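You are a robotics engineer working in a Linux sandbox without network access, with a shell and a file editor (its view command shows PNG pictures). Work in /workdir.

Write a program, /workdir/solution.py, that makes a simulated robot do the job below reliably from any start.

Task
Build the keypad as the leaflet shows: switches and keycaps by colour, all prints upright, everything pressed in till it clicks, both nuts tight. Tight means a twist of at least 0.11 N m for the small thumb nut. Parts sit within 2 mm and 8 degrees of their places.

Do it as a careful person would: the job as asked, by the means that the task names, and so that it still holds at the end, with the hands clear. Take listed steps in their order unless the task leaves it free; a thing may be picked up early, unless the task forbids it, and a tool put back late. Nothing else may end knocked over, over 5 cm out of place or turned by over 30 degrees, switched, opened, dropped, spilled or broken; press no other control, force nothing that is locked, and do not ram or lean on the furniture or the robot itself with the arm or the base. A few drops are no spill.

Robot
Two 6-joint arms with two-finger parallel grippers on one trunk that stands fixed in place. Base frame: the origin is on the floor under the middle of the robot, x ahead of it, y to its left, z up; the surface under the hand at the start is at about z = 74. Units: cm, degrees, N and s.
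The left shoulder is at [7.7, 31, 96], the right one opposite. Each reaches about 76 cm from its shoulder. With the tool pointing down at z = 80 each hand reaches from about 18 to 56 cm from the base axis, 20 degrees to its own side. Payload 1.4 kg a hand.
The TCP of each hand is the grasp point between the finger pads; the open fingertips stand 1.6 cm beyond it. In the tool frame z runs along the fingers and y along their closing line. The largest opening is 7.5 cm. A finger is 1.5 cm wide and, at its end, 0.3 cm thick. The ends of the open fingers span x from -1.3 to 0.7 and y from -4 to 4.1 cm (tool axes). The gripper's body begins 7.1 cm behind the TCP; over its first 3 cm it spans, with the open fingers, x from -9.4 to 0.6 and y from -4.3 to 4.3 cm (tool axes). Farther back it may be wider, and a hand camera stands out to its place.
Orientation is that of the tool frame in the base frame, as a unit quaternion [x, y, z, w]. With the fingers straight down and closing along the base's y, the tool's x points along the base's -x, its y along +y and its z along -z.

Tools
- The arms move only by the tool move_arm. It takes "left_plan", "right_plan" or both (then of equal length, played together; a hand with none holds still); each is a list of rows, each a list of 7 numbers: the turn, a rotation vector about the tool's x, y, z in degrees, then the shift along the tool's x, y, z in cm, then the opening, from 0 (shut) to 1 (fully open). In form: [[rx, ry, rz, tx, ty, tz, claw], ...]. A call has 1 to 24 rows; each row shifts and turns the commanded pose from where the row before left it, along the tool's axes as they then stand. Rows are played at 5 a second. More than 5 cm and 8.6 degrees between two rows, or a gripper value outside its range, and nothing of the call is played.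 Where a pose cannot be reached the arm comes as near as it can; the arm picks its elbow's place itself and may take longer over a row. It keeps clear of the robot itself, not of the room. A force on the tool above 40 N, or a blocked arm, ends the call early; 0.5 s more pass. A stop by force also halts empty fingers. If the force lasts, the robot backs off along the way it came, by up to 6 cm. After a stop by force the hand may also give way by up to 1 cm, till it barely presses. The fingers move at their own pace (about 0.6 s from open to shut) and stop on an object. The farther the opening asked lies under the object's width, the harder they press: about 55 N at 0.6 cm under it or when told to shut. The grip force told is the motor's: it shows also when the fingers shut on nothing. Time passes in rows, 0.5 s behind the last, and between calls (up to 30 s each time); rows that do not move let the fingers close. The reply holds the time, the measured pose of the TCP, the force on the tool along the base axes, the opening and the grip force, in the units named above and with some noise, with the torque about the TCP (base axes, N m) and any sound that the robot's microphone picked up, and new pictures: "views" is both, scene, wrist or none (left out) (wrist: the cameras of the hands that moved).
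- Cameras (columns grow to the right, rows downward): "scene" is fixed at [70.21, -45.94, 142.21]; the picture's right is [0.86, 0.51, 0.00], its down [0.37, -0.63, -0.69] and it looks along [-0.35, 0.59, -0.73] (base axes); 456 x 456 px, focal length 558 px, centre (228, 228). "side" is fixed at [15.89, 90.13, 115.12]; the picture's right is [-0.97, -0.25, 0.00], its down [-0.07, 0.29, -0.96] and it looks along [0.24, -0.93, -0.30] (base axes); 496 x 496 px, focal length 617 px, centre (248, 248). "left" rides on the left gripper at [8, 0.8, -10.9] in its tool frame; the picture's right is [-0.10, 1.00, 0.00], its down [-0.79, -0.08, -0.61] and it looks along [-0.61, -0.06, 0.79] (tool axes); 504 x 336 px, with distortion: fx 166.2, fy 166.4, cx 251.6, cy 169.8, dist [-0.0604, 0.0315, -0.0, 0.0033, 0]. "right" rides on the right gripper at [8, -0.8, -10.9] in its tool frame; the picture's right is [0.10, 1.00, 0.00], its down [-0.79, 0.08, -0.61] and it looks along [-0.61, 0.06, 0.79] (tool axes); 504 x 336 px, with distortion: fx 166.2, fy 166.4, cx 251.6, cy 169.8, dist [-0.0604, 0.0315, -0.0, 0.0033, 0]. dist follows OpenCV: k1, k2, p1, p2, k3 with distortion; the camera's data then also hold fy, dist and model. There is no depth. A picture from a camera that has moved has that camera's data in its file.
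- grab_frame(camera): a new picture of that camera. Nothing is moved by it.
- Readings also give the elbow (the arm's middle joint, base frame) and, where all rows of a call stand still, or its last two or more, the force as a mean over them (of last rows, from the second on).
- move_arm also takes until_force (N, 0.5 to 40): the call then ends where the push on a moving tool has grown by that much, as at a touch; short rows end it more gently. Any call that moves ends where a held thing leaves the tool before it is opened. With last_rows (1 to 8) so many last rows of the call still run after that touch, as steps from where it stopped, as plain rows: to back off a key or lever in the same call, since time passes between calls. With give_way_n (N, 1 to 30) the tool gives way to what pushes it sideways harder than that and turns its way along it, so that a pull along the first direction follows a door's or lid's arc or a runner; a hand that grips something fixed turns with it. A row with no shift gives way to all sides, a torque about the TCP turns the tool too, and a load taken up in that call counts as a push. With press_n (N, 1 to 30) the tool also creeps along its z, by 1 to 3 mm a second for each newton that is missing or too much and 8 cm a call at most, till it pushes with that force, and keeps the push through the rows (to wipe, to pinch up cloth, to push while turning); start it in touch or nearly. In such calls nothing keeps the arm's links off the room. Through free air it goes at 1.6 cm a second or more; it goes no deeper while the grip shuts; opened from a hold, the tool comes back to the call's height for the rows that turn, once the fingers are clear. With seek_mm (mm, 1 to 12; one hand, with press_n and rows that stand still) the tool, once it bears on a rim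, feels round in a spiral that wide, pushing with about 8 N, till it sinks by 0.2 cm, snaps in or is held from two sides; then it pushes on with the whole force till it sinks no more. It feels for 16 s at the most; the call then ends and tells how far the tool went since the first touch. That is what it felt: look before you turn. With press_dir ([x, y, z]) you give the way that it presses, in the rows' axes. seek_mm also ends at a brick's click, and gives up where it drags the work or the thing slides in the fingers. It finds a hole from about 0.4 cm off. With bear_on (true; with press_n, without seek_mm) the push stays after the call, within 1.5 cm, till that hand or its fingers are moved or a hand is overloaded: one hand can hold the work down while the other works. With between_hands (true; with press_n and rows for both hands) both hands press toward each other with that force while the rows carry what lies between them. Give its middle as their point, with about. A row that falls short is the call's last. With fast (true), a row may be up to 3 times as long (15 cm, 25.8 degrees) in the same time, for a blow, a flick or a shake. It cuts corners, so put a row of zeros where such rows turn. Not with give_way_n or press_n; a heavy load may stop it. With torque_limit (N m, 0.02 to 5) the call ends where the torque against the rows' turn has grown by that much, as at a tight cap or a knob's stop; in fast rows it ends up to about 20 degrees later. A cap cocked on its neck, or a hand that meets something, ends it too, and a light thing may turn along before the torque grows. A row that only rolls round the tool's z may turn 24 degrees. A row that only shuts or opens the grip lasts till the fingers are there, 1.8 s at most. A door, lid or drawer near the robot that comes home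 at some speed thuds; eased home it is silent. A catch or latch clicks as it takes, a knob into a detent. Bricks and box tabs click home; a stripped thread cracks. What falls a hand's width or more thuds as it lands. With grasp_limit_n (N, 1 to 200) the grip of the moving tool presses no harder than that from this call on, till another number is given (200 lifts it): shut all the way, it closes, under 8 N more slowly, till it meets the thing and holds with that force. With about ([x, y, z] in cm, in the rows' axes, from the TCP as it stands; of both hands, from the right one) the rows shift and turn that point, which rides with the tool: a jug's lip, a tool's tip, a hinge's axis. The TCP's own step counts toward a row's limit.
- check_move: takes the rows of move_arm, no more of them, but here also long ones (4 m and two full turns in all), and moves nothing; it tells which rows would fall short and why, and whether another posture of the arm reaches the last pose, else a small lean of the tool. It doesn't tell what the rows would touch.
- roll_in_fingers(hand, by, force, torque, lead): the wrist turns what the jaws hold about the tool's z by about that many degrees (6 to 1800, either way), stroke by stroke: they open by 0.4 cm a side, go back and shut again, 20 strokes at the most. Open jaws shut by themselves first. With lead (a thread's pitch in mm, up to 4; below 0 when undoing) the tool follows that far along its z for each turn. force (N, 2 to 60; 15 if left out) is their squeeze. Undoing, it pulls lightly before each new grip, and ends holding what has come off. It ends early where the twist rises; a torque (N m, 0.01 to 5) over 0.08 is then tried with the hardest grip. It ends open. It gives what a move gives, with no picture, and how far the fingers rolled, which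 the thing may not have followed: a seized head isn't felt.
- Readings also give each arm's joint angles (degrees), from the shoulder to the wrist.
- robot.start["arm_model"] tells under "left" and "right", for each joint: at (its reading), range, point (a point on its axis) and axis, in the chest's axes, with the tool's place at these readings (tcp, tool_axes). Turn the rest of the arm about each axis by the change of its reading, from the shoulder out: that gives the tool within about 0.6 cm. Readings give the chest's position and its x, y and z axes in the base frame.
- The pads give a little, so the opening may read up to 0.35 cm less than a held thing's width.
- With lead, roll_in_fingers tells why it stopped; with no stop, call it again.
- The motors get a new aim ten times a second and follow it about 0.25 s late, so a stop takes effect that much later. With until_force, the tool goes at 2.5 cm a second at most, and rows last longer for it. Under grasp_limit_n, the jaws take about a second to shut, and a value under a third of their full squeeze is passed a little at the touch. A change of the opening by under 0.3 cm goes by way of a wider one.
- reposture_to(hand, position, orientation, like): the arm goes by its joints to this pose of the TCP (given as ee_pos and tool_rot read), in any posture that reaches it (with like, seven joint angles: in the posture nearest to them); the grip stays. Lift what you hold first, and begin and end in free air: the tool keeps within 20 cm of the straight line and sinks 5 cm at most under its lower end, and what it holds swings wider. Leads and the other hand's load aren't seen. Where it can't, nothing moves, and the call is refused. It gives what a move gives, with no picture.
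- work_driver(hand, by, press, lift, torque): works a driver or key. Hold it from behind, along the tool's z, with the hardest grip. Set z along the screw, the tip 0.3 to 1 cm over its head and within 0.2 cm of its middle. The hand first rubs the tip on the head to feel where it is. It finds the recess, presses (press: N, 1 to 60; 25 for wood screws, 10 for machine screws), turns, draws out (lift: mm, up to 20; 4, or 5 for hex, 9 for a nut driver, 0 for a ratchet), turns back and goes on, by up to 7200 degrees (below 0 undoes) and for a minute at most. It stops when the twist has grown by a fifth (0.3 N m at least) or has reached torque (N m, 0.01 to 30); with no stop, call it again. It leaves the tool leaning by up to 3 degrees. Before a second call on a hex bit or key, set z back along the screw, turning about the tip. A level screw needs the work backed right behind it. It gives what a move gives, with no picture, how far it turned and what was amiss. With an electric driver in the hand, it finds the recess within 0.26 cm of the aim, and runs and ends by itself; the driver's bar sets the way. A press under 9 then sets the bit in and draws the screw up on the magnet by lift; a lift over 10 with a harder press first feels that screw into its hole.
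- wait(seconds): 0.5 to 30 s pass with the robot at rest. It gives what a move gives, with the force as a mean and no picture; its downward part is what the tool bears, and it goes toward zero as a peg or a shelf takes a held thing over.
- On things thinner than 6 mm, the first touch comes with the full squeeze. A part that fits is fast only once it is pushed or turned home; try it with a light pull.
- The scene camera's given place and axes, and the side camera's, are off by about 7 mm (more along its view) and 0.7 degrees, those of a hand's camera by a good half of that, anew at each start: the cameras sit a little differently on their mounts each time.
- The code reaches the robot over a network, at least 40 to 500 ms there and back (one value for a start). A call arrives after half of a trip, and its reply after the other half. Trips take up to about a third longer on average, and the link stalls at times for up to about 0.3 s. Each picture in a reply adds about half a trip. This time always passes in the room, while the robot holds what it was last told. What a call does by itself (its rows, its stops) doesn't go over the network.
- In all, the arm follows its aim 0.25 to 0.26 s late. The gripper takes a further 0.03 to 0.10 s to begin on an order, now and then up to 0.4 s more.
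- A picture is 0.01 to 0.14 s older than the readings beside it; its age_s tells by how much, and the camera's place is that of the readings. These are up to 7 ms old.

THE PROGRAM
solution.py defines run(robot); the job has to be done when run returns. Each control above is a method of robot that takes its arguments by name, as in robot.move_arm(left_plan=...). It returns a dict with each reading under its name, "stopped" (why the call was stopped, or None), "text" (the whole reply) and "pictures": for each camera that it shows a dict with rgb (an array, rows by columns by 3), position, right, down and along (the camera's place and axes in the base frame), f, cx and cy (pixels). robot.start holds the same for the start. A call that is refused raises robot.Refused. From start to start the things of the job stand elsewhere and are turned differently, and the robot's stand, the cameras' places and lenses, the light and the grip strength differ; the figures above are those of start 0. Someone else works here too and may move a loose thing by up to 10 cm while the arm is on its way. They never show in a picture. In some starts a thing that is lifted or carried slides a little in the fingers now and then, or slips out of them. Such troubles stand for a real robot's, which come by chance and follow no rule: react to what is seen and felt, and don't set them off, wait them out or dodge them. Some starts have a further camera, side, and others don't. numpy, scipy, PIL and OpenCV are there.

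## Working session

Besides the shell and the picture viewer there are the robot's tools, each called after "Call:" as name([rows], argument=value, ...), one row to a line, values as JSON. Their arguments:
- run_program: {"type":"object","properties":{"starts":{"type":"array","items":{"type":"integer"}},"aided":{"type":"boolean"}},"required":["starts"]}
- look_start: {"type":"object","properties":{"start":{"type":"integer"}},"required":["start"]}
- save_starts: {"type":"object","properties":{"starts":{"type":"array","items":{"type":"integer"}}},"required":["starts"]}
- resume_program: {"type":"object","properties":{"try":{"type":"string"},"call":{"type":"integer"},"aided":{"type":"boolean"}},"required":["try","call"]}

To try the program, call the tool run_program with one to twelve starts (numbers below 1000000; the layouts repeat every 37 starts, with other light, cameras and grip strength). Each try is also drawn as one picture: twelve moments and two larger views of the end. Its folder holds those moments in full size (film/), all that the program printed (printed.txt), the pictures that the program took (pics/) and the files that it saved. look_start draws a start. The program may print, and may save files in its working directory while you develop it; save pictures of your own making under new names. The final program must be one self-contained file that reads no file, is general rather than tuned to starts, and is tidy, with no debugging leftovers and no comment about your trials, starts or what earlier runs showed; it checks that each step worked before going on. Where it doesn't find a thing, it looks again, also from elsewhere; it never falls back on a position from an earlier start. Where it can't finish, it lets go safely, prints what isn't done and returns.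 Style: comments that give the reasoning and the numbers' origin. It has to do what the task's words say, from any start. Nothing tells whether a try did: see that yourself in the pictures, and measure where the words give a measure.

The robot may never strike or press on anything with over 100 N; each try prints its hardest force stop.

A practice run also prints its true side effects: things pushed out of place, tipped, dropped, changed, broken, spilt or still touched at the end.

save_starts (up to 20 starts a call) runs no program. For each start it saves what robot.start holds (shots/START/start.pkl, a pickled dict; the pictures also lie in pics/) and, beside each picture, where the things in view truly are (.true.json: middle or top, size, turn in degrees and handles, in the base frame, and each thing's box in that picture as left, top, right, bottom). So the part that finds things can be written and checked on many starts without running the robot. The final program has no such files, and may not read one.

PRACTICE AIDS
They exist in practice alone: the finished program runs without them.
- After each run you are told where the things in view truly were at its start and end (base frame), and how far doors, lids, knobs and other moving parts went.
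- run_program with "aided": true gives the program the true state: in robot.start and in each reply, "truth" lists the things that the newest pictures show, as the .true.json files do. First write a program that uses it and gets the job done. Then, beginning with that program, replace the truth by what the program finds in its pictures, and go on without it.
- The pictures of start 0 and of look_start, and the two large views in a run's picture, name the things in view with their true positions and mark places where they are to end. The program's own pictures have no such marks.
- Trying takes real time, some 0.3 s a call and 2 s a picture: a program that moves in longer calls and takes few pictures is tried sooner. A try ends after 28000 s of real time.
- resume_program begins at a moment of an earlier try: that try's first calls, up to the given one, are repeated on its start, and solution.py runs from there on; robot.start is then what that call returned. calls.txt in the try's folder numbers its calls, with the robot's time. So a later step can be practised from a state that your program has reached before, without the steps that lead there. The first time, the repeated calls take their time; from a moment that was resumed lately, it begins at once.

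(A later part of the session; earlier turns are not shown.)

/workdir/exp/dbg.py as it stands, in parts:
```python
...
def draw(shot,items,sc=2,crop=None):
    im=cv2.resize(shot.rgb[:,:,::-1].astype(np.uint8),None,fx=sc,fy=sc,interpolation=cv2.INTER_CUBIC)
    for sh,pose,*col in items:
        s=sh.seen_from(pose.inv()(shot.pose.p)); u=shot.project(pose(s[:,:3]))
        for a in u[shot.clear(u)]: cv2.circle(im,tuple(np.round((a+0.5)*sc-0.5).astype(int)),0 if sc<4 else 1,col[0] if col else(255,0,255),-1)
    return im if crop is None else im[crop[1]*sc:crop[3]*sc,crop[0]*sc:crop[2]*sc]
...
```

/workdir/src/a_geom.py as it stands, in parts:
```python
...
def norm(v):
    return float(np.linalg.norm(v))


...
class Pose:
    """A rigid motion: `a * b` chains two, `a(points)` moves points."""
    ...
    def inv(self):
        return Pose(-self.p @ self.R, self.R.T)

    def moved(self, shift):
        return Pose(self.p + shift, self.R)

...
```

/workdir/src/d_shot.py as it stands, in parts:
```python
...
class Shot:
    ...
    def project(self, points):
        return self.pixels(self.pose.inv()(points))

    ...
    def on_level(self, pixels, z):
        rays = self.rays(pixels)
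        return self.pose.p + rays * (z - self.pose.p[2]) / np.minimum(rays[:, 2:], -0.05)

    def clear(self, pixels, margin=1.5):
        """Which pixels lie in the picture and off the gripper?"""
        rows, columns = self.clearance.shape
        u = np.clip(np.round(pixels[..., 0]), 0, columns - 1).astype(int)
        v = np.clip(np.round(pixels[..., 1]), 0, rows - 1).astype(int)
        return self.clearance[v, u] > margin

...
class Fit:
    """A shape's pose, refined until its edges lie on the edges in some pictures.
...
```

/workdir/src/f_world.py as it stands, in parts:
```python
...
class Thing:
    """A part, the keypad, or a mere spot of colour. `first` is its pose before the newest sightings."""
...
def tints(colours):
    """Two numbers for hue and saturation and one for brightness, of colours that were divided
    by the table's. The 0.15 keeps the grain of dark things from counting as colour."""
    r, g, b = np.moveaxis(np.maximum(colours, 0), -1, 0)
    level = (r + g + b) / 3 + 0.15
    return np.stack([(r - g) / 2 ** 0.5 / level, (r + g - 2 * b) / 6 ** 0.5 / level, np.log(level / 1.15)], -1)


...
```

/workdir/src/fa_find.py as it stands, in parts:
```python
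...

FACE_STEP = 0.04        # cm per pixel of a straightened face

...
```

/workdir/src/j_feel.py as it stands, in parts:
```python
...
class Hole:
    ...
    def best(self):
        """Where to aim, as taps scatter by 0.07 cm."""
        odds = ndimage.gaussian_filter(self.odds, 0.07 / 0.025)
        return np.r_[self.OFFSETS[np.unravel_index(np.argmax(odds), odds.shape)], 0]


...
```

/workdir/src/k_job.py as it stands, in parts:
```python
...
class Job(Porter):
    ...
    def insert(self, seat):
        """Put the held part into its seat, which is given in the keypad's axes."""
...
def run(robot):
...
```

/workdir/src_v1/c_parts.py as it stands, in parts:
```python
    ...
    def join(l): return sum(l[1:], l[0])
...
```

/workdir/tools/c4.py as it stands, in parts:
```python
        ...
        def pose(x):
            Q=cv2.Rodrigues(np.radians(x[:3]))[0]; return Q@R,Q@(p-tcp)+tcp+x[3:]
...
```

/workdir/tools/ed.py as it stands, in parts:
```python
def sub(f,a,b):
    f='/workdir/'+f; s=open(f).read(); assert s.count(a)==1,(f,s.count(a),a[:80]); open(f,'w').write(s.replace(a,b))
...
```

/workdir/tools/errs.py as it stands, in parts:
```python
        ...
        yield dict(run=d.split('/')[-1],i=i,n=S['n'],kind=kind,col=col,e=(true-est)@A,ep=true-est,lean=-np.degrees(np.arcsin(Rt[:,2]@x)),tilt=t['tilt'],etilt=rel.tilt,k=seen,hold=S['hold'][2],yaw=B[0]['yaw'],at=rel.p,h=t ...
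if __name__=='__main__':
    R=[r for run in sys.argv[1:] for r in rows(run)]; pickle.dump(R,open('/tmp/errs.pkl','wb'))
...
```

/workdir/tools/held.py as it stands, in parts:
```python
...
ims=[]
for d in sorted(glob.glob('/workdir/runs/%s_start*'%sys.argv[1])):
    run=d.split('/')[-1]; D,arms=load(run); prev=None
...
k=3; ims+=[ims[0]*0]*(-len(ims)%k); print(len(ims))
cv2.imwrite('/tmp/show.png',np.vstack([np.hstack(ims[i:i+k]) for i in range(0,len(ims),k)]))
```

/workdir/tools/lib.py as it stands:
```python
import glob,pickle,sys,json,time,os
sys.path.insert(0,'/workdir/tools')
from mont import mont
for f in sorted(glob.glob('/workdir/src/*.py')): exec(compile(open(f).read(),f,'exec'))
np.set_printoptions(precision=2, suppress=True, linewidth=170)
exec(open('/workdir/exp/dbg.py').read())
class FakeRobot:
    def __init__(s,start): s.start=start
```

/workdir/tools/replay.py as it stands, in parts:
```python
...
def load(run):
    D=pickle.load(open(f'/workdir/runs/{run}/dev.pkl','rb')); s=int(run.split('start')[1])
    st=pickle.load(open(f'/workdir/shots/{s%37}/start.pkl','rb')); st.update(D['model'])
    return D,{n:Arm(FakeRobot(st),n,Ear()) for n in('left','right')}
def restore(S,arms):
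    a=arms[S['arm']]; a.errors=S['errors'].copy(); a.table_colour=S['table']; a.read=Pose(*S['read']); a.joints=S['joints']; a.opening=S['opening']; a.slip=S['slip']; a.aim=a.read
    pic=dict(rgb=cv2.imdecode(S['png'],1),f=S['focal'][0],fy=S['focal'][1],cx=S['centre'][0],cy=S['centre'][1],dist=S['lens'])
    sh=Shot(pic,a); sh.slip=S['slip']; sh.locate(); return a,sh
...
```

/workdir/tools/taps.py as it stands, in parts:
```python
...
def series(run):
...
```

```bash
cd /workdir/tools; cat > regress.py <<'E'
from taps import *
import matplotlib; matplotlib.use('Agg'); import matplotlib.pyplot as plt
E
python -c "import matplotlib" 2>&1; cat > regress.py <<'E'
from taps import *
S=[s for r in sys.argv[1:] for s in series(r)]
for kind in('cap','switch','knob','nut','display','controller','board','plate'):
    R=[]
    for s in S:
        if s['kind']==kind and s['ok'] and len(s['L'])>1:
            L=s['L']; lev=L[:-1,2].max() if kind=='cap' else np.median(L[:-1,2])
            if lev-L[-1,2]>0.12 and lev<0.6 and L[-1,2]>-1.5: R.append((lev,*L[-1],s['lean'],s['arm']=='left',*s['P'][-1,:2],s['shift'][0]))
    R=np.array(R); 
    if len(R)<4: continue
    A=np.c_[np.ones(len(R)),R[:,0]-R[:,0].mean()]; c=np.linalg.lstsq(A,R[:,1],rcond=None)[0]
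    print(kind,len(R),'level %.2f sd %.2f'%(R[:,0].mean(),R[:,0].std()),'hit z %.2f sd %.2f'%(R[:,3].mean(),R[:,3].std()),'x mean %.2f sd %.2f slope %.2f resid %.2f'%(c[0],R[:,1].std(),c[1],(R[:,1]-A@c).std()),'y %.2f sd %.2f'%(R[:,2].mean(),R[:,2].std()),'pad',R[:,6:8].mean(0),'aimed x %.2f'%R[:,8].mean())
    for a in(0,1):
        Q=R[R[:,5]==a]
        if len(Q): print('    ','RL'[a],len(Q),'level %.2f x %.2f y %.2f'%tuple(Q[:,:3].mean(0)),'sd',Q[:,:3].std(0),'pad',Q[:,6:8].mean(0), 'lean slope',np.polyfit(Q[:,4],Q[:,:2],1)[0]*10)
E
python regress.py 033
```

```text
Traceback (most recent call last):
  File "<string>", line 1, in <module>
    import matplotlib
ModuleNotFoundError: No module named 'matplotlib'
cap 60 level 0.09 sd 0.10 hit z -0.10 sd 0.10 x mean 0.03 sd 0.12 slope 0.58 resid 0.10 y 0.01 sd 0.10 pad [-0.01  0.04] aimed x 0.14
     R 37 level 0.09 x 0.02 y -0.03 sd [0.11 0.14 0.08] pad [0.01 0.03] lean slope [-0.02  0.01]
     L 23 level 0.10 x 0.04 y 0.07 sd [0.08 0.09 0.09] pad [-0.04  0.07] lean slope [0.04 0.03]
switch 65 level -0.11 sd 0.08 hit z -0.41 sd 0.10 x mean -0.00 sd 0.09 slope 0.79 resid 0.07 y 0.02 sd 0.07 pad [-0.01  0.01] aimed x 0.00
     R 18 level -0.13 x -0.08 y 0.05 sd [0.05 0.07 0.07] pad [-0.01  0.01] lean slope [-0.02  0.02]
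     L 47 level -0.10 x 0.03 y 0.01 sd [0.08 0.08 0.06] pad [-0.01  0.02] lean slope [-0.03 -0.02]
knob 19 level -0.15 sd 0.04 hit z -0.49 sd 0.17 x mean -0.01 sd 0.09 slope 0.81 resid 0.08 y -0.04 sd 0.09 pad [0.01 0.01] aimed x -0.01
     R 8 level -0.18 x -0.04 y -0.03 sd [0.04 0.08 0.05] pad [0.04 0.02] lean slope [ 1.22 -0.53]
     L 11 level -0.13 x 0.02 y -0.04 sd [0.03 0.09 0.11] pad [-0.01 -0.00] lean slope [0.00 0.05]
nut 21 level -0.14 sd 0.06 hit z -0.53 sd 0.10 x mean -0.03 sd 0.11 slope 0.69 resid 0.10 y -0.02 sd 0.06 pad [-0.03  0.01] aimed x -0.02
     R 10 level -0.13 x -0.07 y -0.02 sd [0.05 0.12 0.06] pad [-0.04  0.04] lean slope [-0.00  0.03]
     L 11 level -0.14 x 0.00 y -0.02 sd [0.07 0.08 0.06] pad [-0.01 -0.01] lean slope [-0.04  0.01]
display 9 level -0.13 sd 0.07 hit z -0.50 sd 0.05 x mean -0.04 sd 0.05 slope 0.50 resid 0.04 y -0.01 sd 0.05 pad [-0.01  0.02] aimed x -0.01
     R 3 level -0.10 x -0.06 y -0.05 sd [0.03 0.03 0.07] pad [0.05 0.06] lean slope [0.01 0.03]
     L 6 level -0.14 x -0.02 y 0.00 sd [0.08 0.06 0.02] pad [-0.04 -0.00] lean slope [-0.05 -0.03]
controller 10 level -0.10 sd 0.09 hit z -0.40 sd 0.11 x mean 0.03 sd 0.10 slope 0.95 resid 0.06 y -0.00 sd 0.03 pad [-0.02  0.02] aimed x 0.02
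     R 3 level -0.14 x 0.03 y -0.02 sd [0.08 0.10 0.01] pad [0.03 0.02] lean slope [-2.55 -3.36]
     L 7 level -0.08 x 0.02 y 0.01 sd [0.09 0.11 0.04] pad [-0.05  0.02] lean slope [-0.03 -0.06]
board 11 level -0.06 sd 0.09 hit z -0.61 sd 0.16 x mean 0.02 sd 0.07 slope -0.01 resid 0.07 y 0.01 sd 0.06 pad [-0.04 -0.02] aimed x 0.00
     R 4 level -0.06 x -0.02 y 0.05 sd [0.10 0.06 0.05] pad [-0.03 -0.03] lean slope [ 0.02 -0.04]
     L 7 level -0.07 x 0.05 y -0.01 sd [0.08 0.07 0.05] pad [-0.05 -0.01] lean slope [0.10 0.08]
plate 9 level 0.00 sd 0.09 hit z -0.71 sd 0.12 x mean -0.01 sd 0.10 slope -0.03 resid 0.10 y -0.01 sd 0.05 pad [ 0.01 -0.01] aimed x 0.00
     R 3 level 0.05 x -0.12 y 0.03 sd [0.02 0.09 0.02] pad [ 0.04 -0.03] lean slope [-2.16 -9.06]
     L 6 level -0.02 x 0.04 y -0.03 sd [0.10 0.06 0.05] pad [-0.01 -0.00] lean slope [-0.02 -0.00]
```

```bash
cd /workdir; grep -n -A14 'PART blue switch' runs/033_start49/log.txt | head -24 | cut -c1-200; sed -n 75,80p runs/033_start49/log.txt | cut -c1-200;  cd tools; python - <<'E'
from replay import *
D,arms=load('033_start42'); ims=[]
for S in D['shots']:
    if S['n']>1053:
        a,sh=restore(S,arms)
        if S['n']==1057: P=sh.on_level(np.array([[92+138/2,292/2]]),74.6)[0]; print(P)
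        u,v=sh.project(P[None])[0]; dist=norm(sh.pose.p-P)
        if 30<u<470 and 30<v<300 and sh.clear(np.array([u,v]),3) and dist<30:
            u,v=int(u),int(v); im=np.ascontiguousarray(draw(sh,[],6,(u-28,v-28,u+28,v+28))); cv2.putText(im,f"{S['n']} {dist:.0f}",(3,14),0,0.5,(0,0,255),1); ims.append(im)
ims=ims[:8]; cv2.imwrite('/tmp/show.png',np.hstack(ims))
E
```

```text
296:PART blue switch [53.52 10.19 73.97 yaw 45.6 tilt 0.1] votes [0.] [n 749 t 1361 real 1977 cpu 139 loose 0]
297-  plan blue switch cost 5.12 left 270 24 (0, 0, 0) direct
298-  identify blue switch -> blue switch 0.94 votes [0.]
299-  lowered 0 [-0.15 -0.32 -0.09] [ 0.12 -0.14 -0.02]
300-  !! 758 ['stopped in row 1 (left hand): the force on the tool passed its limit at 40 N (the readings are from after the stop); the commanded pose is now the measured one']
301-  grip 0.00 off [-0.17 -0.01  0.09] F [ 0.1 -1.1  0.4]
302-  TROUBLE the jaws did not close on the blue switch as they should [n 759 t 1377 real 1994 cpu 141 loose 0]
303-  NOT THERE blue switch [53.49 10.16 73.97 yaw 45.2 tilt 0.1] {'base': (0.86, 241)}
304-  search switch blue [55.23 -3.87 74.  ] 0
305-  adopt nut [70.63 -27.24 74.00 yaw 0.0 tilt 0.0] 0.59
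306-  search switch blue [55.27 -3.76 74.  ] 0
307-  search switch blue [26.77  7.   75.27] 0
308-  search switch blue [ 23.95 -11.71  75.02] 0
309-  search switch blue [44.45 -7.1  75.98] 0
310-  search switch blue [28.8  8. ] 0
   turned 168 w 1.42 [0.04 0.04 0.07] -0.20 T [-0.01, -0.03, 0.06]  [n 173 t 318 real 528 cpu 49 loose 0]
   back [-0.13 -0.23 -0.78] offset [0.   0.   0.45]
  !! 176 ['stopped in row 1 (right hand): the force on the tool passed its limit at 40 N (the readings are from after the stop); the commanded pose is now the measured one']
    then [0.28 0.02 0.44]
   turned 336 w 1.42 [0.07 0.09 0.5 ] -0.26 T [0.03, -0.07, 0.04]  [n 178 t 331 real 567 cpu 49 loose 0]
   back [-0.02  0.08 -0.25] offset [-0.08 -0.14 -0.02]
[ 43.25 -29.34  74.6 ]
```

View /tmp/show.png

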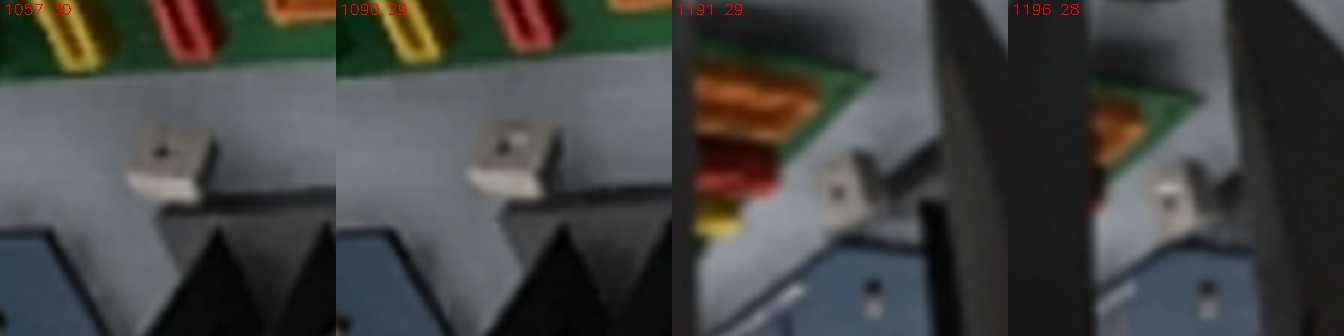

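```bash
cd /workdir/tools; cat > crop.py <<'E'
"""crop.py run x y z n0 n1 : crops of a place from the shots between n0 and n1"""
from replay import *
def crops(run,P,n0,n1,k=5,r=28):
    D,arms=load(run); ims=[]; P=np.array(P,float)
    for S in D['shots']:
        if n0<=S['n']<=n1:
            a,sh=restore(S,arms); u,v=sh.project(P[None])[0]; dist=norm(sh.pose.p-P)
            if r<u<504-r and r<v<336-r and sh.clear(np.array([u,v]),3) and dist<34 and sh.pose.inv()(P)[2]>3:
                u,v=int(u),int(v); im=np.ascontiguousarray(draw(sh,[],168//r,(u-r,v-r,u+r,v+r))); cv2.putText(im,f"{run[9:]} {S['n']} d{dist:.0f}",(3,14),0,0.5,(0,0,255),1); ims.append((S['n'],dist,im))
    ims=ims[:2]+sorted(ims[2:],key=lambda i:i[1])[:k-2]; ims=[i[2] for i in ims]
    return np.hstack(ims+[ims[0]*0]*(k-len(ims)))
if __name__=='__main__':
    cv2.imwrite('/tmp/show.png',np.vstack([crops(*a) for a in eval(sys.argv[1])]))
E
python crop.py "[('033_start49',(54,10.2,74.6),750,900),('033_start49',(37.2,-5.9,77),270,420)]"; cd ..; grep -A8 'left the tool' runs/033_start{19,39}/log.txt | cut -c1-170
```

```text
runs/033_start19/log.txt:  !! 218 ['stopped in row 9 (left hand): the held thing left the tool; the commanded pose is now the measured one']
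runs/033_start19/log.txt-  TROUBLE the left arm was stopped on its way [n 218 t 415 real 838 cpu 43 loose 0]
runs/033_start19/log.txt-  search nut brass [52.05  7.4  83.02] 0
runs/033_start19/log.txt-  adopt nut [54.22 19.85 74.00 yaw -0.0 tilt 0.0] 1.02
runs/033_start19/log.txt-PART nut [54.22 19.85 74.00 yaw -0.0 tilt 0.0] votes [0.] [n 225 t 423 real 847 cpu 43 loose 0]
runs/033_start19/log.txt-  plan nut cost 0.92 left 240 0 (0, 0, 0) direct
runs/033_start19/log.txt-  NOT THERE nut [54.22 19.85 74.00 yaw -0.0 tilt 0.0] {'base': (0.0, 0)}
runs/033_start19/log.txt-  adopt nut [58.78 14.46 74.00 yaw -0.0 tilt 0.0] 1.02
runs/033_start19/log.txt-  TROUBLE the nut is not where it was [n 229 t 430 real 855 cpu 46 loose 0]
--
runs/033_start39/log.txt:  !! 433 ['stopped in row 15 (left hand): the held thing left the tool; the commanded pose is now the measured one']
runs/033_start39/log.txt-  TROUBLE the left arm was stopped on its way [n 433 t 777 real 1479 cpu 70 loose 0]
runs/033_start39/log.txt-  search switch blue [32.16 10.92 81.24] 0
runs/033_start39/log.txt-  adopt blue switch [29.34 23.44 74.00 yaw 97.4 tilt 0.0] 1.19
runs/033_start39/log.txt-PART blue switch [29.34 23.44 74.00 yaw 97.4 tilt 0.0] votes [0.] [n 440 t 785 real 1488 cpu 70 loose 0]
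runs/033_start39/log.txt-  plan blue switch cost 1.69 left 180 0 (0, 0, 0) direct
runs/033_start39/log.txt-  identify blue switch -> blue switch 0.93 votes [0.]
runs/033_start39/log.txt-  lowered 0 [-0.23 -0.44  0.21] [ 0.15 -0.07  0.12]
runs/033_start39/log.txt-  lowered 1 [ 0.07 -0.1  -0.04] [ 0.16 -0.02 -0.08]
--
runs/033_start39/log.txt:  !! 1159 ['stopped in row 14 (right hand): the held thing left the tool; the commanded pose is now the measured one']
runs/033_start39/log.txt-  TROUBLE the right arm was stopped on its way [n 1159 t 1708 real 3149 cpu 108 loose 0]
runs/033_start39/log.txt-  search knob black [37.69 -3.54 81.84] 0
runs/033_start39/log.txt-  adopt knob [36.12 15.48 74.00 yaw -0.0 tilt 0.0] 0.84
runs/033_start39/log.txt-PART knob [36.12 15.48 74.00 yaw -0.0 tilt 0.0] votes [0.] [n 1166 t 1716 real 3158 cpu 109 loose 0]
runs/033_start39/log.txt-  plan knob cost 0.00 left 60 0 (0, 0, 0) direct
runs/033_start39/log.txt-  NOT THERE knob [36.12 15.48 74.00 yaw -0.0 tilt 0.0] {'base': (0.77, 48)}
runs/033_start39/log.txt-  TROUBLE the knob is not where it was [n 1172 t 1727 real 3171 cpu 111 loose 0]
runs/033_start39/log.txt-  search knob black [36.12 15.48 74.  ] 0
```

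View /tmp/show.png

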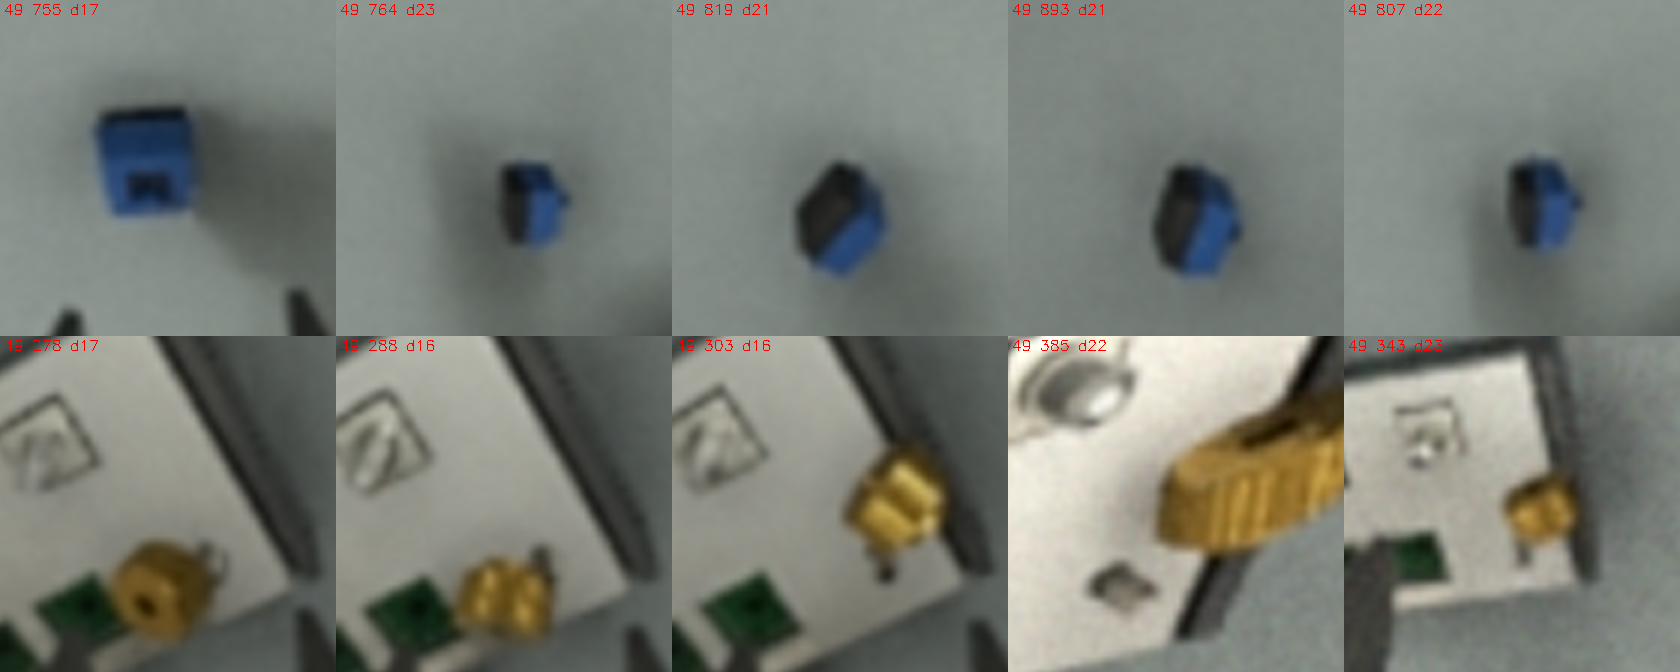

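```bash
cd /workdir; cat src/b_shapes.py src/c_parts.py; sed -n 1,58p src/d_shot.py; sed -n 1,106p src/a_geom.py | grep -n -A3 'def \|^class\|^import\|^from' | grep -v '^--' | cut -c1-130 | head -90
```

```text
# ---------------------------------------------------------------- shapes

EDGE_STEP = 0.2         # cm between edge samples: two to three pixels in a near picture


def rectangle(x, y, z, w, h):
    return np.array([[x + i * w / 2, y + j * h / 2, z] for i, j in ((-1, -1), (1, -1), (1, 1), (-1, 1))])


def circle(x, y, z, r, n=20):
    a = np.arange(n) * 2 * np.pi / n
    return np.c_[x + r * np.cos(a), y + r * np.sin(a), np.full(n, z)]


def edge_samples(a, b, normal1, normal2, outline_only):
    """Rows of (point, direction, the two faces' normals, flag) along one edge.
    Long edges keep clear of their corners, which blur rounds off."""
    length = norm(b - a)
    n = max(1, int(length / (EDGE_STEP * (2 if length > 5 else 1))) - 1)
    places = np.linspace(EDGE_STEP, length - EDGE_STEP, n) / length if n > 1 else [0.5]
    return [np.r_[a + s * (b - a), (b - a) / length, normal1, normal2, outline_only] for s in places]


def solid(*rings, edges='outline'):
    """A convex body through level rings of corners, from the bottom up. edges: 'outline'
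    (its silhouette shows), 'top' (the top's rim shows too) or 'none' (it only hides things)."""
    n = len(rings[0])
    sides = [unit(np.cross(np.roll(lo, -1, 0) - lo, hi - lo)) for lo, hi in zip(rings, rings[1:])]
    faces = [np.tile(-UP, (n, 1)), *sides, np.tile(UP, (n, 1))]
    normals = np.vstack([-UP, UP, *sides])
    offsets = np.sum(normals * np.vstack([rings[0][0], rings[-1][0], *rings[:-1]]), 1)
    samples = []
    for k, ring in enumerate(rings if edges != 'none' else ()):
        last = k == len(rings) - 1
        for i in range(n):
            samples += edge_samples(ring[i], ring[(i + 1) % n], faces[k][i], faces[k + 1][i],
                                    not (last and edges == 'top'))
            if not last and norm(rings[k + 1][i] - ring[i]) > 2 * EDGE_STEP:
                samples += edge_samples(ring[i], rings[k + 1][i], sides[k][i - 1], sides[k][i], True)
    return Shape(samples, [(normals, offsets, np.vstack(rings))])


def mark(ring):
    """The border of a hole or a print on a level face."""
    return Shape([s for a, b in zip(ring, np.roll(ring, -1, 0)) for s in edge_samples(a, b, UP, UP, False)], [])


class Shape:
    """What a thing shows in a picture: samples along its edges, and convex bodies that hide them."""

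    def __init__(self, samples, bodies):
        self.samples, self.bodies = np.array(samples, float).reshape(-1, 13), bodies

    def __add__(self, other):
        return Shape(np.vstack([self.samples, other.samples]), self.bodies + other.bodies)

    def at(self, pose):
        s = self.samples
        moved = np.c_[pose(s[:, :3]), (s[:, 3:12].reshape(-1, 3) @ pose.R.T).reshape(-1, 9), s[:, 12]]
        return Shape(moved, [(n @ pose.R.T, d + n @ pose.R.T @ pose.p, pose(c)) for n, d, c in self.bodies])

    def hiding(self):
        return Shape([], self.bodies)

    def corners(self):
        return np.vstack([c for _, _, c in self.bodies])

    def hides(self, points, eye, skin=0.02):
        """Which lines from the points to the eye pass through a body (shrunk by skin)?"""
        hidden = np.zeros(len(points), bool)
        for normals, offsets, _ in self.bodies:
            room = offsets - skin - points @ normals.T
            pace = (eye - points) @ normals.T
            at = room / np.where(abs(pace) < 1e-9, 1e-9, pace)
            hidden |= np.where(pace < 0, at, 0).max(1, initial=0) < np.where(pace >= 0, at, 1).min(1, initial=1)
        return hidden

    def seen_from(self, eye):
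        s = self.samples
        to_eye = eye - s[:, :3]
        front1, front2 = np.sum(to_eye * s[:, 6:9], 1) > 0, np.sum(to_eye * s[:, 9:12], 1) > 0
        s = s[(front1 != front2) | (front1 & (s[:, 12] == 0))]
        return s[~self.hides(s[:, :3], eye)]


NOTHING = Shape([], [])


# ---------------------------------------------------------------- the keypad and its parts
# Sizes in cm, measured in close pictures. A part's frame is in the middle of its foot, with x along
# the row of keys (blue to white) and y toward the knobs, as it sits in the finished keypad.

LENGTH, WIDTH = 16.8, 5.6
KEY_COLOURS = ('blue', 'green', 'yellow', 'orange', 'red', 'white')     # left to right in the leaflet
KEYS = [(1.905 * (i - 2.5), -1.5) for i in range(6)]
STUDS = [(-7.4, -1.5), (7.4, -1.5)]
SHAFTS = [(-6.0, 1.5), (6.0, 1.5)]
WINDOWS = {'display': (-2.2, 1.5), 'controller': (2.3, 1.5)}


def joined(shapes):
    return sum(shapes, NOTHING)


def box(x, y, low, high, w, h, edges='outline'):
    return solid(rectangle(x, y, low, w, h), rectangle(x, y, high, w, h), edges=edges)


def post(x, y, low, high, r, n=20, edges='outline'):
    return solid(circle(x, y, low, r, n), circle(x, y, high, r, n), edges=edges)


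def square(z, side):
    return rectangle(0, 0, z, side, side)


SHAPES = {
    'base': joined([box(0, 0, 0.17, 1.65, 17.72, 5.57),
                    *[box(x, 0, 1.65, 2.2, 0.34, 5.57) for x in (-8.72, 8.72)],
                    *[post(x, y, 1.85, 3.2, 0.18, 12) for x, y in STUDS]]),
    'board': joined([box(0, 0, 0, 0.14, LENGTH, WIDTH),
                     *[mark(circle(x, y, 0.14, 0.215, 8)) for x, y in STUDS + KEYS],
                     *[box(x, y, 0.14, 0.68, 1.2, 1.2, 'top') + post(x, y, 0.68, 2.1, 0.3, 8, 'none') for x, y in SHAFTS]]),
    'plate': joined([box(0, 0, 0, 0.4, LENGTH, WIDTH, 'none'), mark(rectangle(0, 0, 0.4, LENGTH, WIDTH)),
                     *[mark(rectangle(x, y, 0.4, 1.4, 1.4)) for x, y in KEYS],
                     *[mark(rectangle(x, y, 0.4, 1.28, 1.28)) for x, y in SHAFTS],
                     *[mark(circle(x, y, 0.4, 0.21, 8)) for x, y in STUDS],
                     mark(rectangle(*WINDOWS['display'], 0.4, 3.0, 1.0)),
                     mark(rectangle(*WINDOWS['controller'], 0.4, 3.06, 1.79))]),
    'nut': post(0, 0, 0.1, 1.02, 0.79) + mark(circle(0, 0, 1.08, 0.22, 8)),
    'display': box(0, 0, 0, 0.6, 2.91, 0.87) + box(0, 0, 0.6, 1.22, 3.92, 1.83),
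    'controller': box(0, 0, 0, 1.13, 3.0, 1.7) + box(0, 0, 1.13, 1.23, 3.35, 1.72)
    + box(1.33, 0, 1.23, 1.47, 0.66, 0.83, 'top'),
    'switch': joined([solid(square(0, 1.25), square(0.45, 1.38)), solid(square(0.45, 1.54), square(1.12, 1.33), edges='top'),
                      mark(square(1.12, 0.69)), box(0, 0, 1.12, 1.5, 0.4, 0.4, 'none')]),
    'cap': solid(square(0, 1.79), square(0.9, 1.55), square(1.07, 1.44)),
    'knob': post(0, 0, 0, 1.33, 0.965) + mark(circle(0, 0, 1.48, 0.79)),
}
LONG_PARTS = ('base', 'board', 'plate')

# Colours as multiples of the table's.
PAINT = {'blue': (0.45, 0.61, 0.95), 'green': (0.52, 0.84, 0.53), 'yellow': (1.36, 1.09, 0.42),
         'orange': (1.29, 0.73, 0.41), 'red': (1.12, 0.47, 0.44), 'white': (1.44, 1.33, 1.25),
         'brass': (1.07, 0.83, 0.42), 'black': (0.26, 0.24, 0.25), 'navy': (0.33, 0.33, 0.38),
         'purple': (0.61, 0.39, 0.66), 'steel': (1.05, 0.98, 0.95)}


def mirrored(*half):
    """An outline that is symmetric about the x axis, from its upper half."""
    return np.array([*half, *[(x, -y) for x, y in half[::-1]]])


FORWARD = mirrored((-0.42, 0.31), (0.0, 0.02), (0.0, 0.31), (0.46, 0.0))
PRINTS = {'blue': (-FORWARD, 'white'),
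          'green': (mirrored((-0.28, 0.39), (0.38, 0.0)), 'white'),
          'yellow': (FORWARD, 'black'),
          'orange': (mirrored((-0.35, 0.27), (0.02, 0.27), (0.02, 0.4), (0.45, 0.0))[:, ::-1], 'black'),
          'red': (mirrored((-0.38, 0.17), (-0.05, 0.17), (0.36, 0.44)), 'white'),
          'white': (mirrored((-0.42, 0.13), (0.0, 0.13), (0.0, 0.35), (0.42, 0.0))[:, ::-1], 'black')}


def face(kind, colour):
    """A small part's top: its height, the half sizes of its inner part, and the patches on it."""
    if kind == 'cap':
        return 1.06, (0.56, 0.56), [PRINTS[colour]]
    if kind == 'switch':
        return 1.12, (0.56, 0.56), [(square(0, 0.69), 'black'), (square(0, 0.36), colour)]
    if kind == 'nut':
        return 1.07, (0.48, 0.48), [(circle(0, 0, 0, 0.22), 'black')]
    if kind == 'knob':
        return 1.47, (0.72, 0.72), [(circle(0, 0, 0, 1.1), 'steel'), (circle(0, 0, 0, 0.79), 'black')]
    if kind == 'display':
        return 1.22, (1.6, 0.68), [(rectangle(0, -0.47, 0, 3.0, 0.2), 'steel')]
    return 1.3, (1.56, 0.6), [(rectangle(0.2, 0, 0, 0.7, 0.7), 'black'), (rectangle(1.33, 0, 0, 0.66, 0.83), 'white')]


SMALL_PARTS = [('nut', 'brass'), ('nut', 'brass'), ('display', 'navy'), ('controller', 'purple'),
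               *[(kind, colour) for kind in ('switch', 'cap') for colour in KEY_COLOURS],
               ('knob', 'black'), ('knob', 'black')]


# ---------------------------------------------------------------- pictures

# Silhouette of a finger as its hand's camera sees it: (x, distance from the pad's face, z)
# in tool axes, down the front edge, round the tip and up the back edge. Measured in pictures.
FINGER = np.array([(0.70, 2.09, -4.30), (0.70, 1.13, -2.01), (0.68, 0.74, -1.03), (0.68, 0.49, 0.45),
                   (0.70, 0.26, 1.60), (0.70, 0.01, 1.60), (-0.41, 0.0, 1.60), (-1.88, 0.03, 0.04),
                   (-3.94, 0.18, -2.25)])
FINGER_ROOT = np.array([(-4.5, 0.0, -4.0), (0.7, 0.0, -6.5), (0.7, 2.6, -6.5), (0.7, 2.3, -4.6)])
PALM = np.array([(0.7, -4.6, -4.8), (0.7, 4.6, -4.8), (0.7, 4.9, -8.0), (0.0, 4.0, -13.5),
                 (0.0, -4.0, -13.5), (0.7, -4.9, -8.0)])
TIP = 1.6               # the fingertips stand so far beyond the TCP, from the task


def finger(outline, opening, side):
    return (outline + [0, opening / 2, 0]) * [1, side, 1]


def sample(image, pixels):
    """Interpolated image values at an array of pixel places with two axes before the last."""
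    pixels = pixels.astype(np.float32)
    return cv2.remap(image, pixels[..., 0], pixels[..., 1], cv2.INTER_CUBIC, borderMode=cv2.BORDER_REPLICATE)


class Shot:
    """A picture of a hand's camera. `pose` is the best known place of the camera in the room."""

    def __init__(self, picture, arm):
        self.rgb = picture['rgb'].astype(np.float32)
        self.focal = np.array([picture['f'], picture['fy']])
        self.centre = np.array([picture['cx'], picture['cy']])
        self.lens = np.array(picture['dist'], float)
        self.arm, self.read, self.joints, self.opening = arm, arm.read, arm.joints, arm.opening
        self.slip = np.zeros(6)
        self.locate()
        self.mask_gripper()

    def locate(self):
        """Work out the camera's pose anew. Tells how the arm's errors and the slip nudge it."""
        tool, J = self.arm.corrected(self.read, self.joints)
        self.pose = tool.nudged(self.slip) * self.arm.mount
        A = lever(self.pose.p - tool.p)
        return np.c_[A @ J, both(tool.R), A]

    def mask_gripper(self):
        clear = np.zeros(self.rgb.shape[:2], np.uint8)
        clear[2:-2, 2:-2] = 1
        outline = np.vstack([FINGER, FINGER_ROOT])
        for corners in (finger(outline, self.opening, -1), finger(outline, self.opening, 1), PALM):
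            pixels = self.pixels(self.arm.mount.inv()(corners))
            cv2.fillPoly(clear, [np.round(pixels * 16).astype(np.int32)], 0, shift=4)
        self.clearance = cv2.distanceTransform(clear, cv2.DIST_L2, 3)

    @property
    def colours(self):
        """The picture divided by the table's colour, which takes out the camera's cast and gain."""
        return self.rgb / self.arm.table_colour.astype(np.float32)
1:import copy
2:import re
3:from collections import namedtuple
4:from contextlib import contextmanager, suppress
5:from itertools import groupby, product
6-
7:import cv2
8:import numpy as np
9:from scipy import fft, ndimage
10:from scipy.linalg import block_diag
11:from scipy.spatial.transform import Rotation
12-
13-TABLE = 74.0            # height of the table top, from the task
14-UP = np.array([0.0, 0.0, 1.0])
17:class Trouble(Exception):
18-    """A step did not work out, but may be tried again."""
19-
20-
21:class Failure(Exception):
22-    """The job cannot be finished."""
23-
24-
27:def turn(vector):
28-    """Rotation matrix of a rotation vector (radians)."""
29-    return cv2.Rodrigues(np.asarray(vector, float))[0]
30-
32:def turn_vector(R):
33-    return Rotation.from_matrix(R).as_rotvec()
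34-
35-
36:def about_x(degrees):
37-    return turn([np.radians(degrees), 0, 0])
38-
39-
40:def about_y(degrees):
41-    return turn([0, np.radians(degrees), 0])
42-
43-
44:def about_z(degrees):
45-    return turn([0, 0, np.radians(degrees)])
46-
47-
48:def wrap(degrees, period=360.0):
49-    return (degrees + period / 2) % period - period / 2
50-
51-
52:def norm(v):
53-    return float(np.linalg.norm(v))
54-
55-
56:def unit(v):
57-    return v / np.linalg.norm(v, axis=-1, keepdims=True)
58-
59-
60:class Pose:
61-    """A rigid motion: `a * b` chains two, `a(points)` moves points."""
62-
63:    def __init__(self, p=(0, 0, 0), R=np.eye(3)):
64-        self.p, self.R = np.array(p, float), np.array(R, float)
65-
66:    def __mul__(self, other):
67-        return Pose(self(other.p), self.R @ other.R)
68-
69:    def __call__(self, points):
70-        return np.asarray(points, float) @ self.R.T + self.p
71-
72:    def inv(self):
73-        return Pose(-self.p @ self.R, self.R.T)
74-
75:    def moved(self, shift):
76-        return Pose(self.p + shift, self.R)
77-
78:    def raised(self, height):
79-        return self.moved(height * UP)
80-
81:    def nudged(self, step):
82-        """Turned about its own origin by step[:3], then shifted by step[3:] (outer axes)."""
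83-        return Pose(self.p + step[3:], turn(step[:3]) @ self.R)
84-
85:    def minus(self, other):
86-        """The step that nudges `other` to this pose."""
87-        return np.r_[turn_vector(self.R @ other.R.T), self.p - other.p]
88-
90:    def yaw(self):
91-        return float(np.degrees(np.arctan2(self.R[1, 0], self.R[0, 0])))
92-
93-    @property
94:    def tilt(self):
95-        return float(np.degrees(np.arccos(np.clip(self.R[2, 2], -1, 1))))
96-
```

```bash
cd /workdir; for s in 19 38 39 40 41 42 43 48 50 57; do grep TRUTH runs/033_start$s/log.txt | python -c "
import sys,re
l=sys.stdin.read(); T=eval(l[l.index('['):l.rindex(\"] base\")+1].replace('np.float64',''))
print($s,' '.join(f\"{n.split()[0][:2]}{n.split()[-1][:2]}{p[0]:.1f},{p[1]:.1f},{z:.1f}/{(y+45)%90-45 if 'switch' in n else y}\" for n,p,z,y,t in T if 'nut' not in n and 'knob' not in n))"; done; grep -h -e squeeze -e drag runs/033_start{38,40,42,48,50}/log.txt | cut -c1-100 | grep squeeze; ls -d runs/*_start21; grep -h "IN board" runs/*_start21/log.txt | cut -c1-120
```

```text
19 kebo0.0,0.0,1.8/0 swpl0.0,0.0,2.0/0 blmo-2.3,1.5,2.0/1 pumo2.3,1.6,2.0/1 blsw-4.7,-1.6,2.0/1 blke-4.7,-1.6,3.1/0 grsw-2.8,-1.5,2.0/0 grke-2.8,-1.5,3.1/0 yesw-1.0,-1.5,2.0/0 yeke-1.0,-1.5,3.1/0 orsw0.9,-1.5,2.0/0
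38 kebo0.1,0.0,1.8/0 swpl0.1,0.0,2.0/0 blmo-2.1,1.5,2.0/0 pumo2.4,1.5,2.0/-1 blsw-4.7,-1.4,2.0/0 blke-4.7,-1.4,3.1/-6 grsw-2.8,-1.5,2.0/0 grke-2.8,-1.5,3.1/0 yesw-0.9,-1.5,2.0/-1 yeke-0.9,-1.5,3.1/-1 orsw1.0,-1.5,2.0/0
39 kebo0.1,0.0,1.8/0 swpl0.1,-0.1,2.0/0 blmo-2.1,1.5,2.0/0 pumo2.4,1.5,2.0/0 blsw-4.7,-1.6,2.0/0 blke-4.7,-1.6,3.1/-2 grsw-2.8,-1.6,2.0/0 grke-2.8,-1.6,3.1/2 yesw-0.9,-1.6,2.0/0 yeke-0.9,-1.6,3.1/-1 orsw1.0,-1.6,2.0/0
40 kebo0.1,0.0,1.8/0 swpl0.1,0.0,2.0/0 blmo-2.1,1.5,2.0/0 pumo2.4,1.5,2.0/0 blsw-4.7,-1.5,2.0/0 blke-4.7,-1.5,3.1/0 grsw-2.8,-1.5,2.0/0 grke-2.8,-1.5,3.1/-1 yesw-0.9,-1.5,2.0/0 yeke-0.9,-1.5,3.1/0 orsw1.0,-1.5,2.0/1
41 kebo0.0,0.0,1.8/0 swpl0.0,0.0,2.0/0 blmo-2.1,1.5,2.0/1 pumo2.3,1.5,2.0/0 blsw-4.8,-1.5,2.0/1 blke-4.8,-1.5,3.1/-3 grsw-2.9,-1.5,2.0/0 grke-2.9,-1.5,3.1/0 yesw-1.0,-1.5,2.0/0 yeke-1.0,-1.5,3.1/-1 orsw0.9,-1.5,2.0/0
42 kebo-0.1,-0.0,1.8/0 swpl-0.1,-0.0,2.0/0 blmo-2.3,1.5,2.0/0 pumo2.2,1.4,2.0/-1 blsw-4.9,-1.5,2.0/-1 blke-4.9,-1.5,3.1/-2 grsw-3.0,-1.5,2.0/0 grke-3.0,-1.5,3.1/-1 yesw-1.1,-1.5,2.0/0 yeke-1.1,-1.5,3.1/0 orsw0.8,-1.5,2.0/1
43 kebo0.0,0.0,1.8/0 swpl0.0,0.0,2.0/0 blmo-2.2,1.5,2.0/0 pumo2.3,1.5,2.0/0 blsw-4.8,-1.5,2.0/-2 blke-4.8,-1.5,3.1/-2 grsw-2.8,-1.5,2.0/-1 grke-2.8,-1.5,3.1/-1 yesw-0.9,-1.5,2.0/-1 yeke-0.9,-1.5,3.1/0 orsw1.0,-1.6,2.0/0
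48 kebo0.0,0.0,1.8/0 swpl0.0,0.0,2.0/0 blmo-2.2,1.5,2.0/0 pumo2.3,1.4,2.0/0 blsw-4.8,-1.5,2.0/0 blke-4.8,-1.5,3.1/-1 grsw-2.9,-1.5,2.0/0 grke-2.9,-1.5,3.1/-5 yesw-0.9,-1.5,2.0/1 yeke-0.9,-1.5,3.1/1 orsw0.9,-1.5,2.0/0
50 kebo-0.1,-0.0,1.8/0 swpl-0.1,-0.0,2.0/0 blmo-2.3,1.5,2.0/0 pumo2.2,1.4,2.0/0 blsw-4.8,-1.5,2.0/0 blke-4.8,-1.5,3.1/-4 grsw-2.9,-1.5,2.0/0 grke-2.9,-1.5,3.1/0 yesw-1.0,-1.6,2.0/0 yeke-1.0,-1.6,3.1/-1
57 kebo0.0,0.0,1.8/0 swpl0.0,0.0,2.0/0 blmo-2.2,1.5,2.0/0 pumo2.3,1.6,2.0/0 blsw-4.7,-1.5,2.0/1 blke-4.7,-1.5,3.1/0 grsw-2.8,-1.5,2.0/0 grke-2.8,-1.5,3.1/0 yesw-0.9,-1.5,2.0/0 yeke-0.9,-1.5,3.1/0 orsw1.0,-1.5,2.0/0
  squeeze 5.60 [-0.71  0.18  2.  ] [-0.39 -0.05  3.3 ]
  squeeze 5.60 [ 0.4 -0.8  0.7] [-0.3  -0.03  2.97]
  squeeze 5.60 [0.88 0.42 1.4 ] [-0.25 -0.01  2.93]
  squeeze 5.59 [ 0.64  0.75 -0.2 ] [-4.09 -0.11  3.03]
  squeeze 5.62 [-0.04  0.3   0.6 ] [-3.66 -0.05  3.11]ls: cannot access 'runs/*_start21': No such file or directory
grep: runs/*_start21/log.txt: No such file or directory
```

```bash
cd /workdir; cp -r src old/src_033; cat tools/ed.py; python - <<'E'
import sys; sys.path.insert(0,'tools')
from ed import *
sub('src/fa_find.py','''FACE_STEP = 0.04 ''','''def parting(shot, shape, pose):
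    """How cleanly a shape's outline in a picture parts the colours within from those round it:
    1 if no colour occurs on both sides, 0 if they are the same. Also returns the tints within."""
    mask = np.zeros(shot.clearance.shape, np.uint8)
    for _, _, corners in shape.bodies:
        cv2.fillConvexPoly(mask, cv2.convexHull(np.round(16 * shot.project(pose(corners))).astype(np.int32)), 1, shift=4)
    grown = [cv2.dilate(mask, np.ones((n, n))) for n in (3, 9)]
    sides = [np.flatnonzero(side & (shot.clearance > 1.5)) for side in (cv2.erode(mask, np.ones((3, 3))), grown[1] - grown[0])]
    if min(map(len, sides)) < 15:
        return 0.0, np.zeros((0, 3))
    sides = [tints(shot.rgb.reshape(-1, 3)[side[::1 + len(side) // 150]] / shot.arm.table_colour) for side in sides]
    own, other = ([np.exp(-np.sum(((a[:, None] - b) / [0.04, 0.04, 0.15]) ** 2, 2)).mean(1) for a, b in zip(sides, order)]
                  for order in (sides, sides[::-1]))
    return float(sum(np.mean(a / (a + b)) for a, b in zip(own, other)) - 1), sides[0]


FACE_STEP = 0.04 ''')
E
cd tools; cat > held2.py <<'E'
from replay import *
import glob
ims=[]; R=[]
for d in sorted(glob.glob('/workdir/runs/%s_start*'%sys.argv[1])):
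    run=d.split('/')[-1]; D,arms=load(run); prev=None
    for S in D['shots']:
        firstshot=not prev or not prev['hold']; prev=S
        if S['hold'] and S['hold'][0] in('nut','cap','switch','knob'):
            a,sh=restore(S,arms); t=Thing(S['hold'][0],Pose(),S['hold'][1]); P=Pose(*S['hold'][2:])
            s2=copy.copy(sh); s2.pose=a.mount
            old=Fit([s2],t.shape,P,[0.02, 0.015, 0.03, 0.3, 0.05, 0.03],4.5)
            fits=[Fit([s2],t.shape,P.moved([dx,0,0]),[0.02,0.015,0.03,0.15,0.05,0.03],3) for dx in (0,-.25,.25,-.5,.5,-.75,.75)]
            pa=[parting(s2,t.shape,f.pose)[0] for f in fits]
            sc=[0.5*f.share+p-0.25*abs(f.pose.p[0]-P.p[0]) for f,p in zip(fits,pa)]; k=np.argmax(sc); best=fits[k]
            dn,do=best.pose.p[0]-P.p[0],old.pose.p[0]-P.p[0]; R.append((firstshot,dn,do,best.share,pa[k],t.colour=='white'))
            if abs(dn-do)>float(sys.argv[2]) or not firstshot and abs(dn)>0.15 or pa[k]<0.5 and firstshot:
                u,v=s2.project(P.p[None])[0].astype(int); crop=(u-22,v-24,u+22,v+32)
                row=[np.ascontiguousarray(draw(s2,it,4,crop)) for it in ([(t.shape,old.pose,(0,255,255))],[(t.shape,best.pose,(0,255,255))])]
                cv2.putText(row[0],f"{run[9:]} {S['n']} {'1st' if firstshot else ''} {do:.2f}",(3,14),0,0.5,(0,0,255),1);  cv2.putText(row[1],f"{dn:.2f} s{best.share:.2f} p{pa[k]:.2f}",(3,14),0,0.5,(0,0,255),1)
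                ims.append(np.hstack(row))
R=np.array(R)
for f in(1,0):
  for w in (0,1):
    Q=R[(R[:,0]==f)&(R[:,5]==w)]; print('first' if f else 'later','white' if w else '',len(Q),'sd new/old',Q[:,1:3].std(0),'share',np.percentile(Q[:,3],[0,2,10,50]),'parting',np.percentile(Q[:,4],[0,2,10,50]))
k=5; print(len(ims)); ims=ims[:30]; ims+=[ims[0]*0]*(-len(ims)%k)
cv2.imwrite('/tmp/show.png',np.vstack([np.hstack(ims[i:i+k]) for i in range(0,len(ims),k)]))
E
time python held2.py 033 0.07
```

```text
def sub(f,a,b):
    f='/workdir/'+f; s=open(f).read(); assert s.count(a)==1,(f,s.count(a),a[:80]); open(f,'w').write(s.replace(a,b))
def cut(f,start,end,b):
    """replace from `start` up to (not including) `end`"""
    f='/workdir/'+f; s=open(f).read(); assert s.count(start)==1,(f,s.count(start),start); i=s.index(start); j=s.index(end,i+1) if end else len(s); open(f,'w').write(s[:i]+b+s[j:])
first  206 sd new/old [0.11 0.11] share [0.47 0.58 0.73 0.93] parting [0.68 0.83 0.91 1.  ]
first white 34 sd new/old [0.18 0.16] share [0.53 0.54 0.73 0.85] parting [0.93 0.94 0.95 0.97]
later  256 sd new/old [0.11 0.04] share [0.35 0.53 0.67 0.85] parting [0.6  0.63 0.76 0.97]
later white 61 sd new/old [0.35 0.05] share [0.46 0.53 0.62 0.81] parting [0.43 0.47 0.56 0.78]
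28
real	0m21.741s
user	0m21.561s
sys	0m0.283s
```

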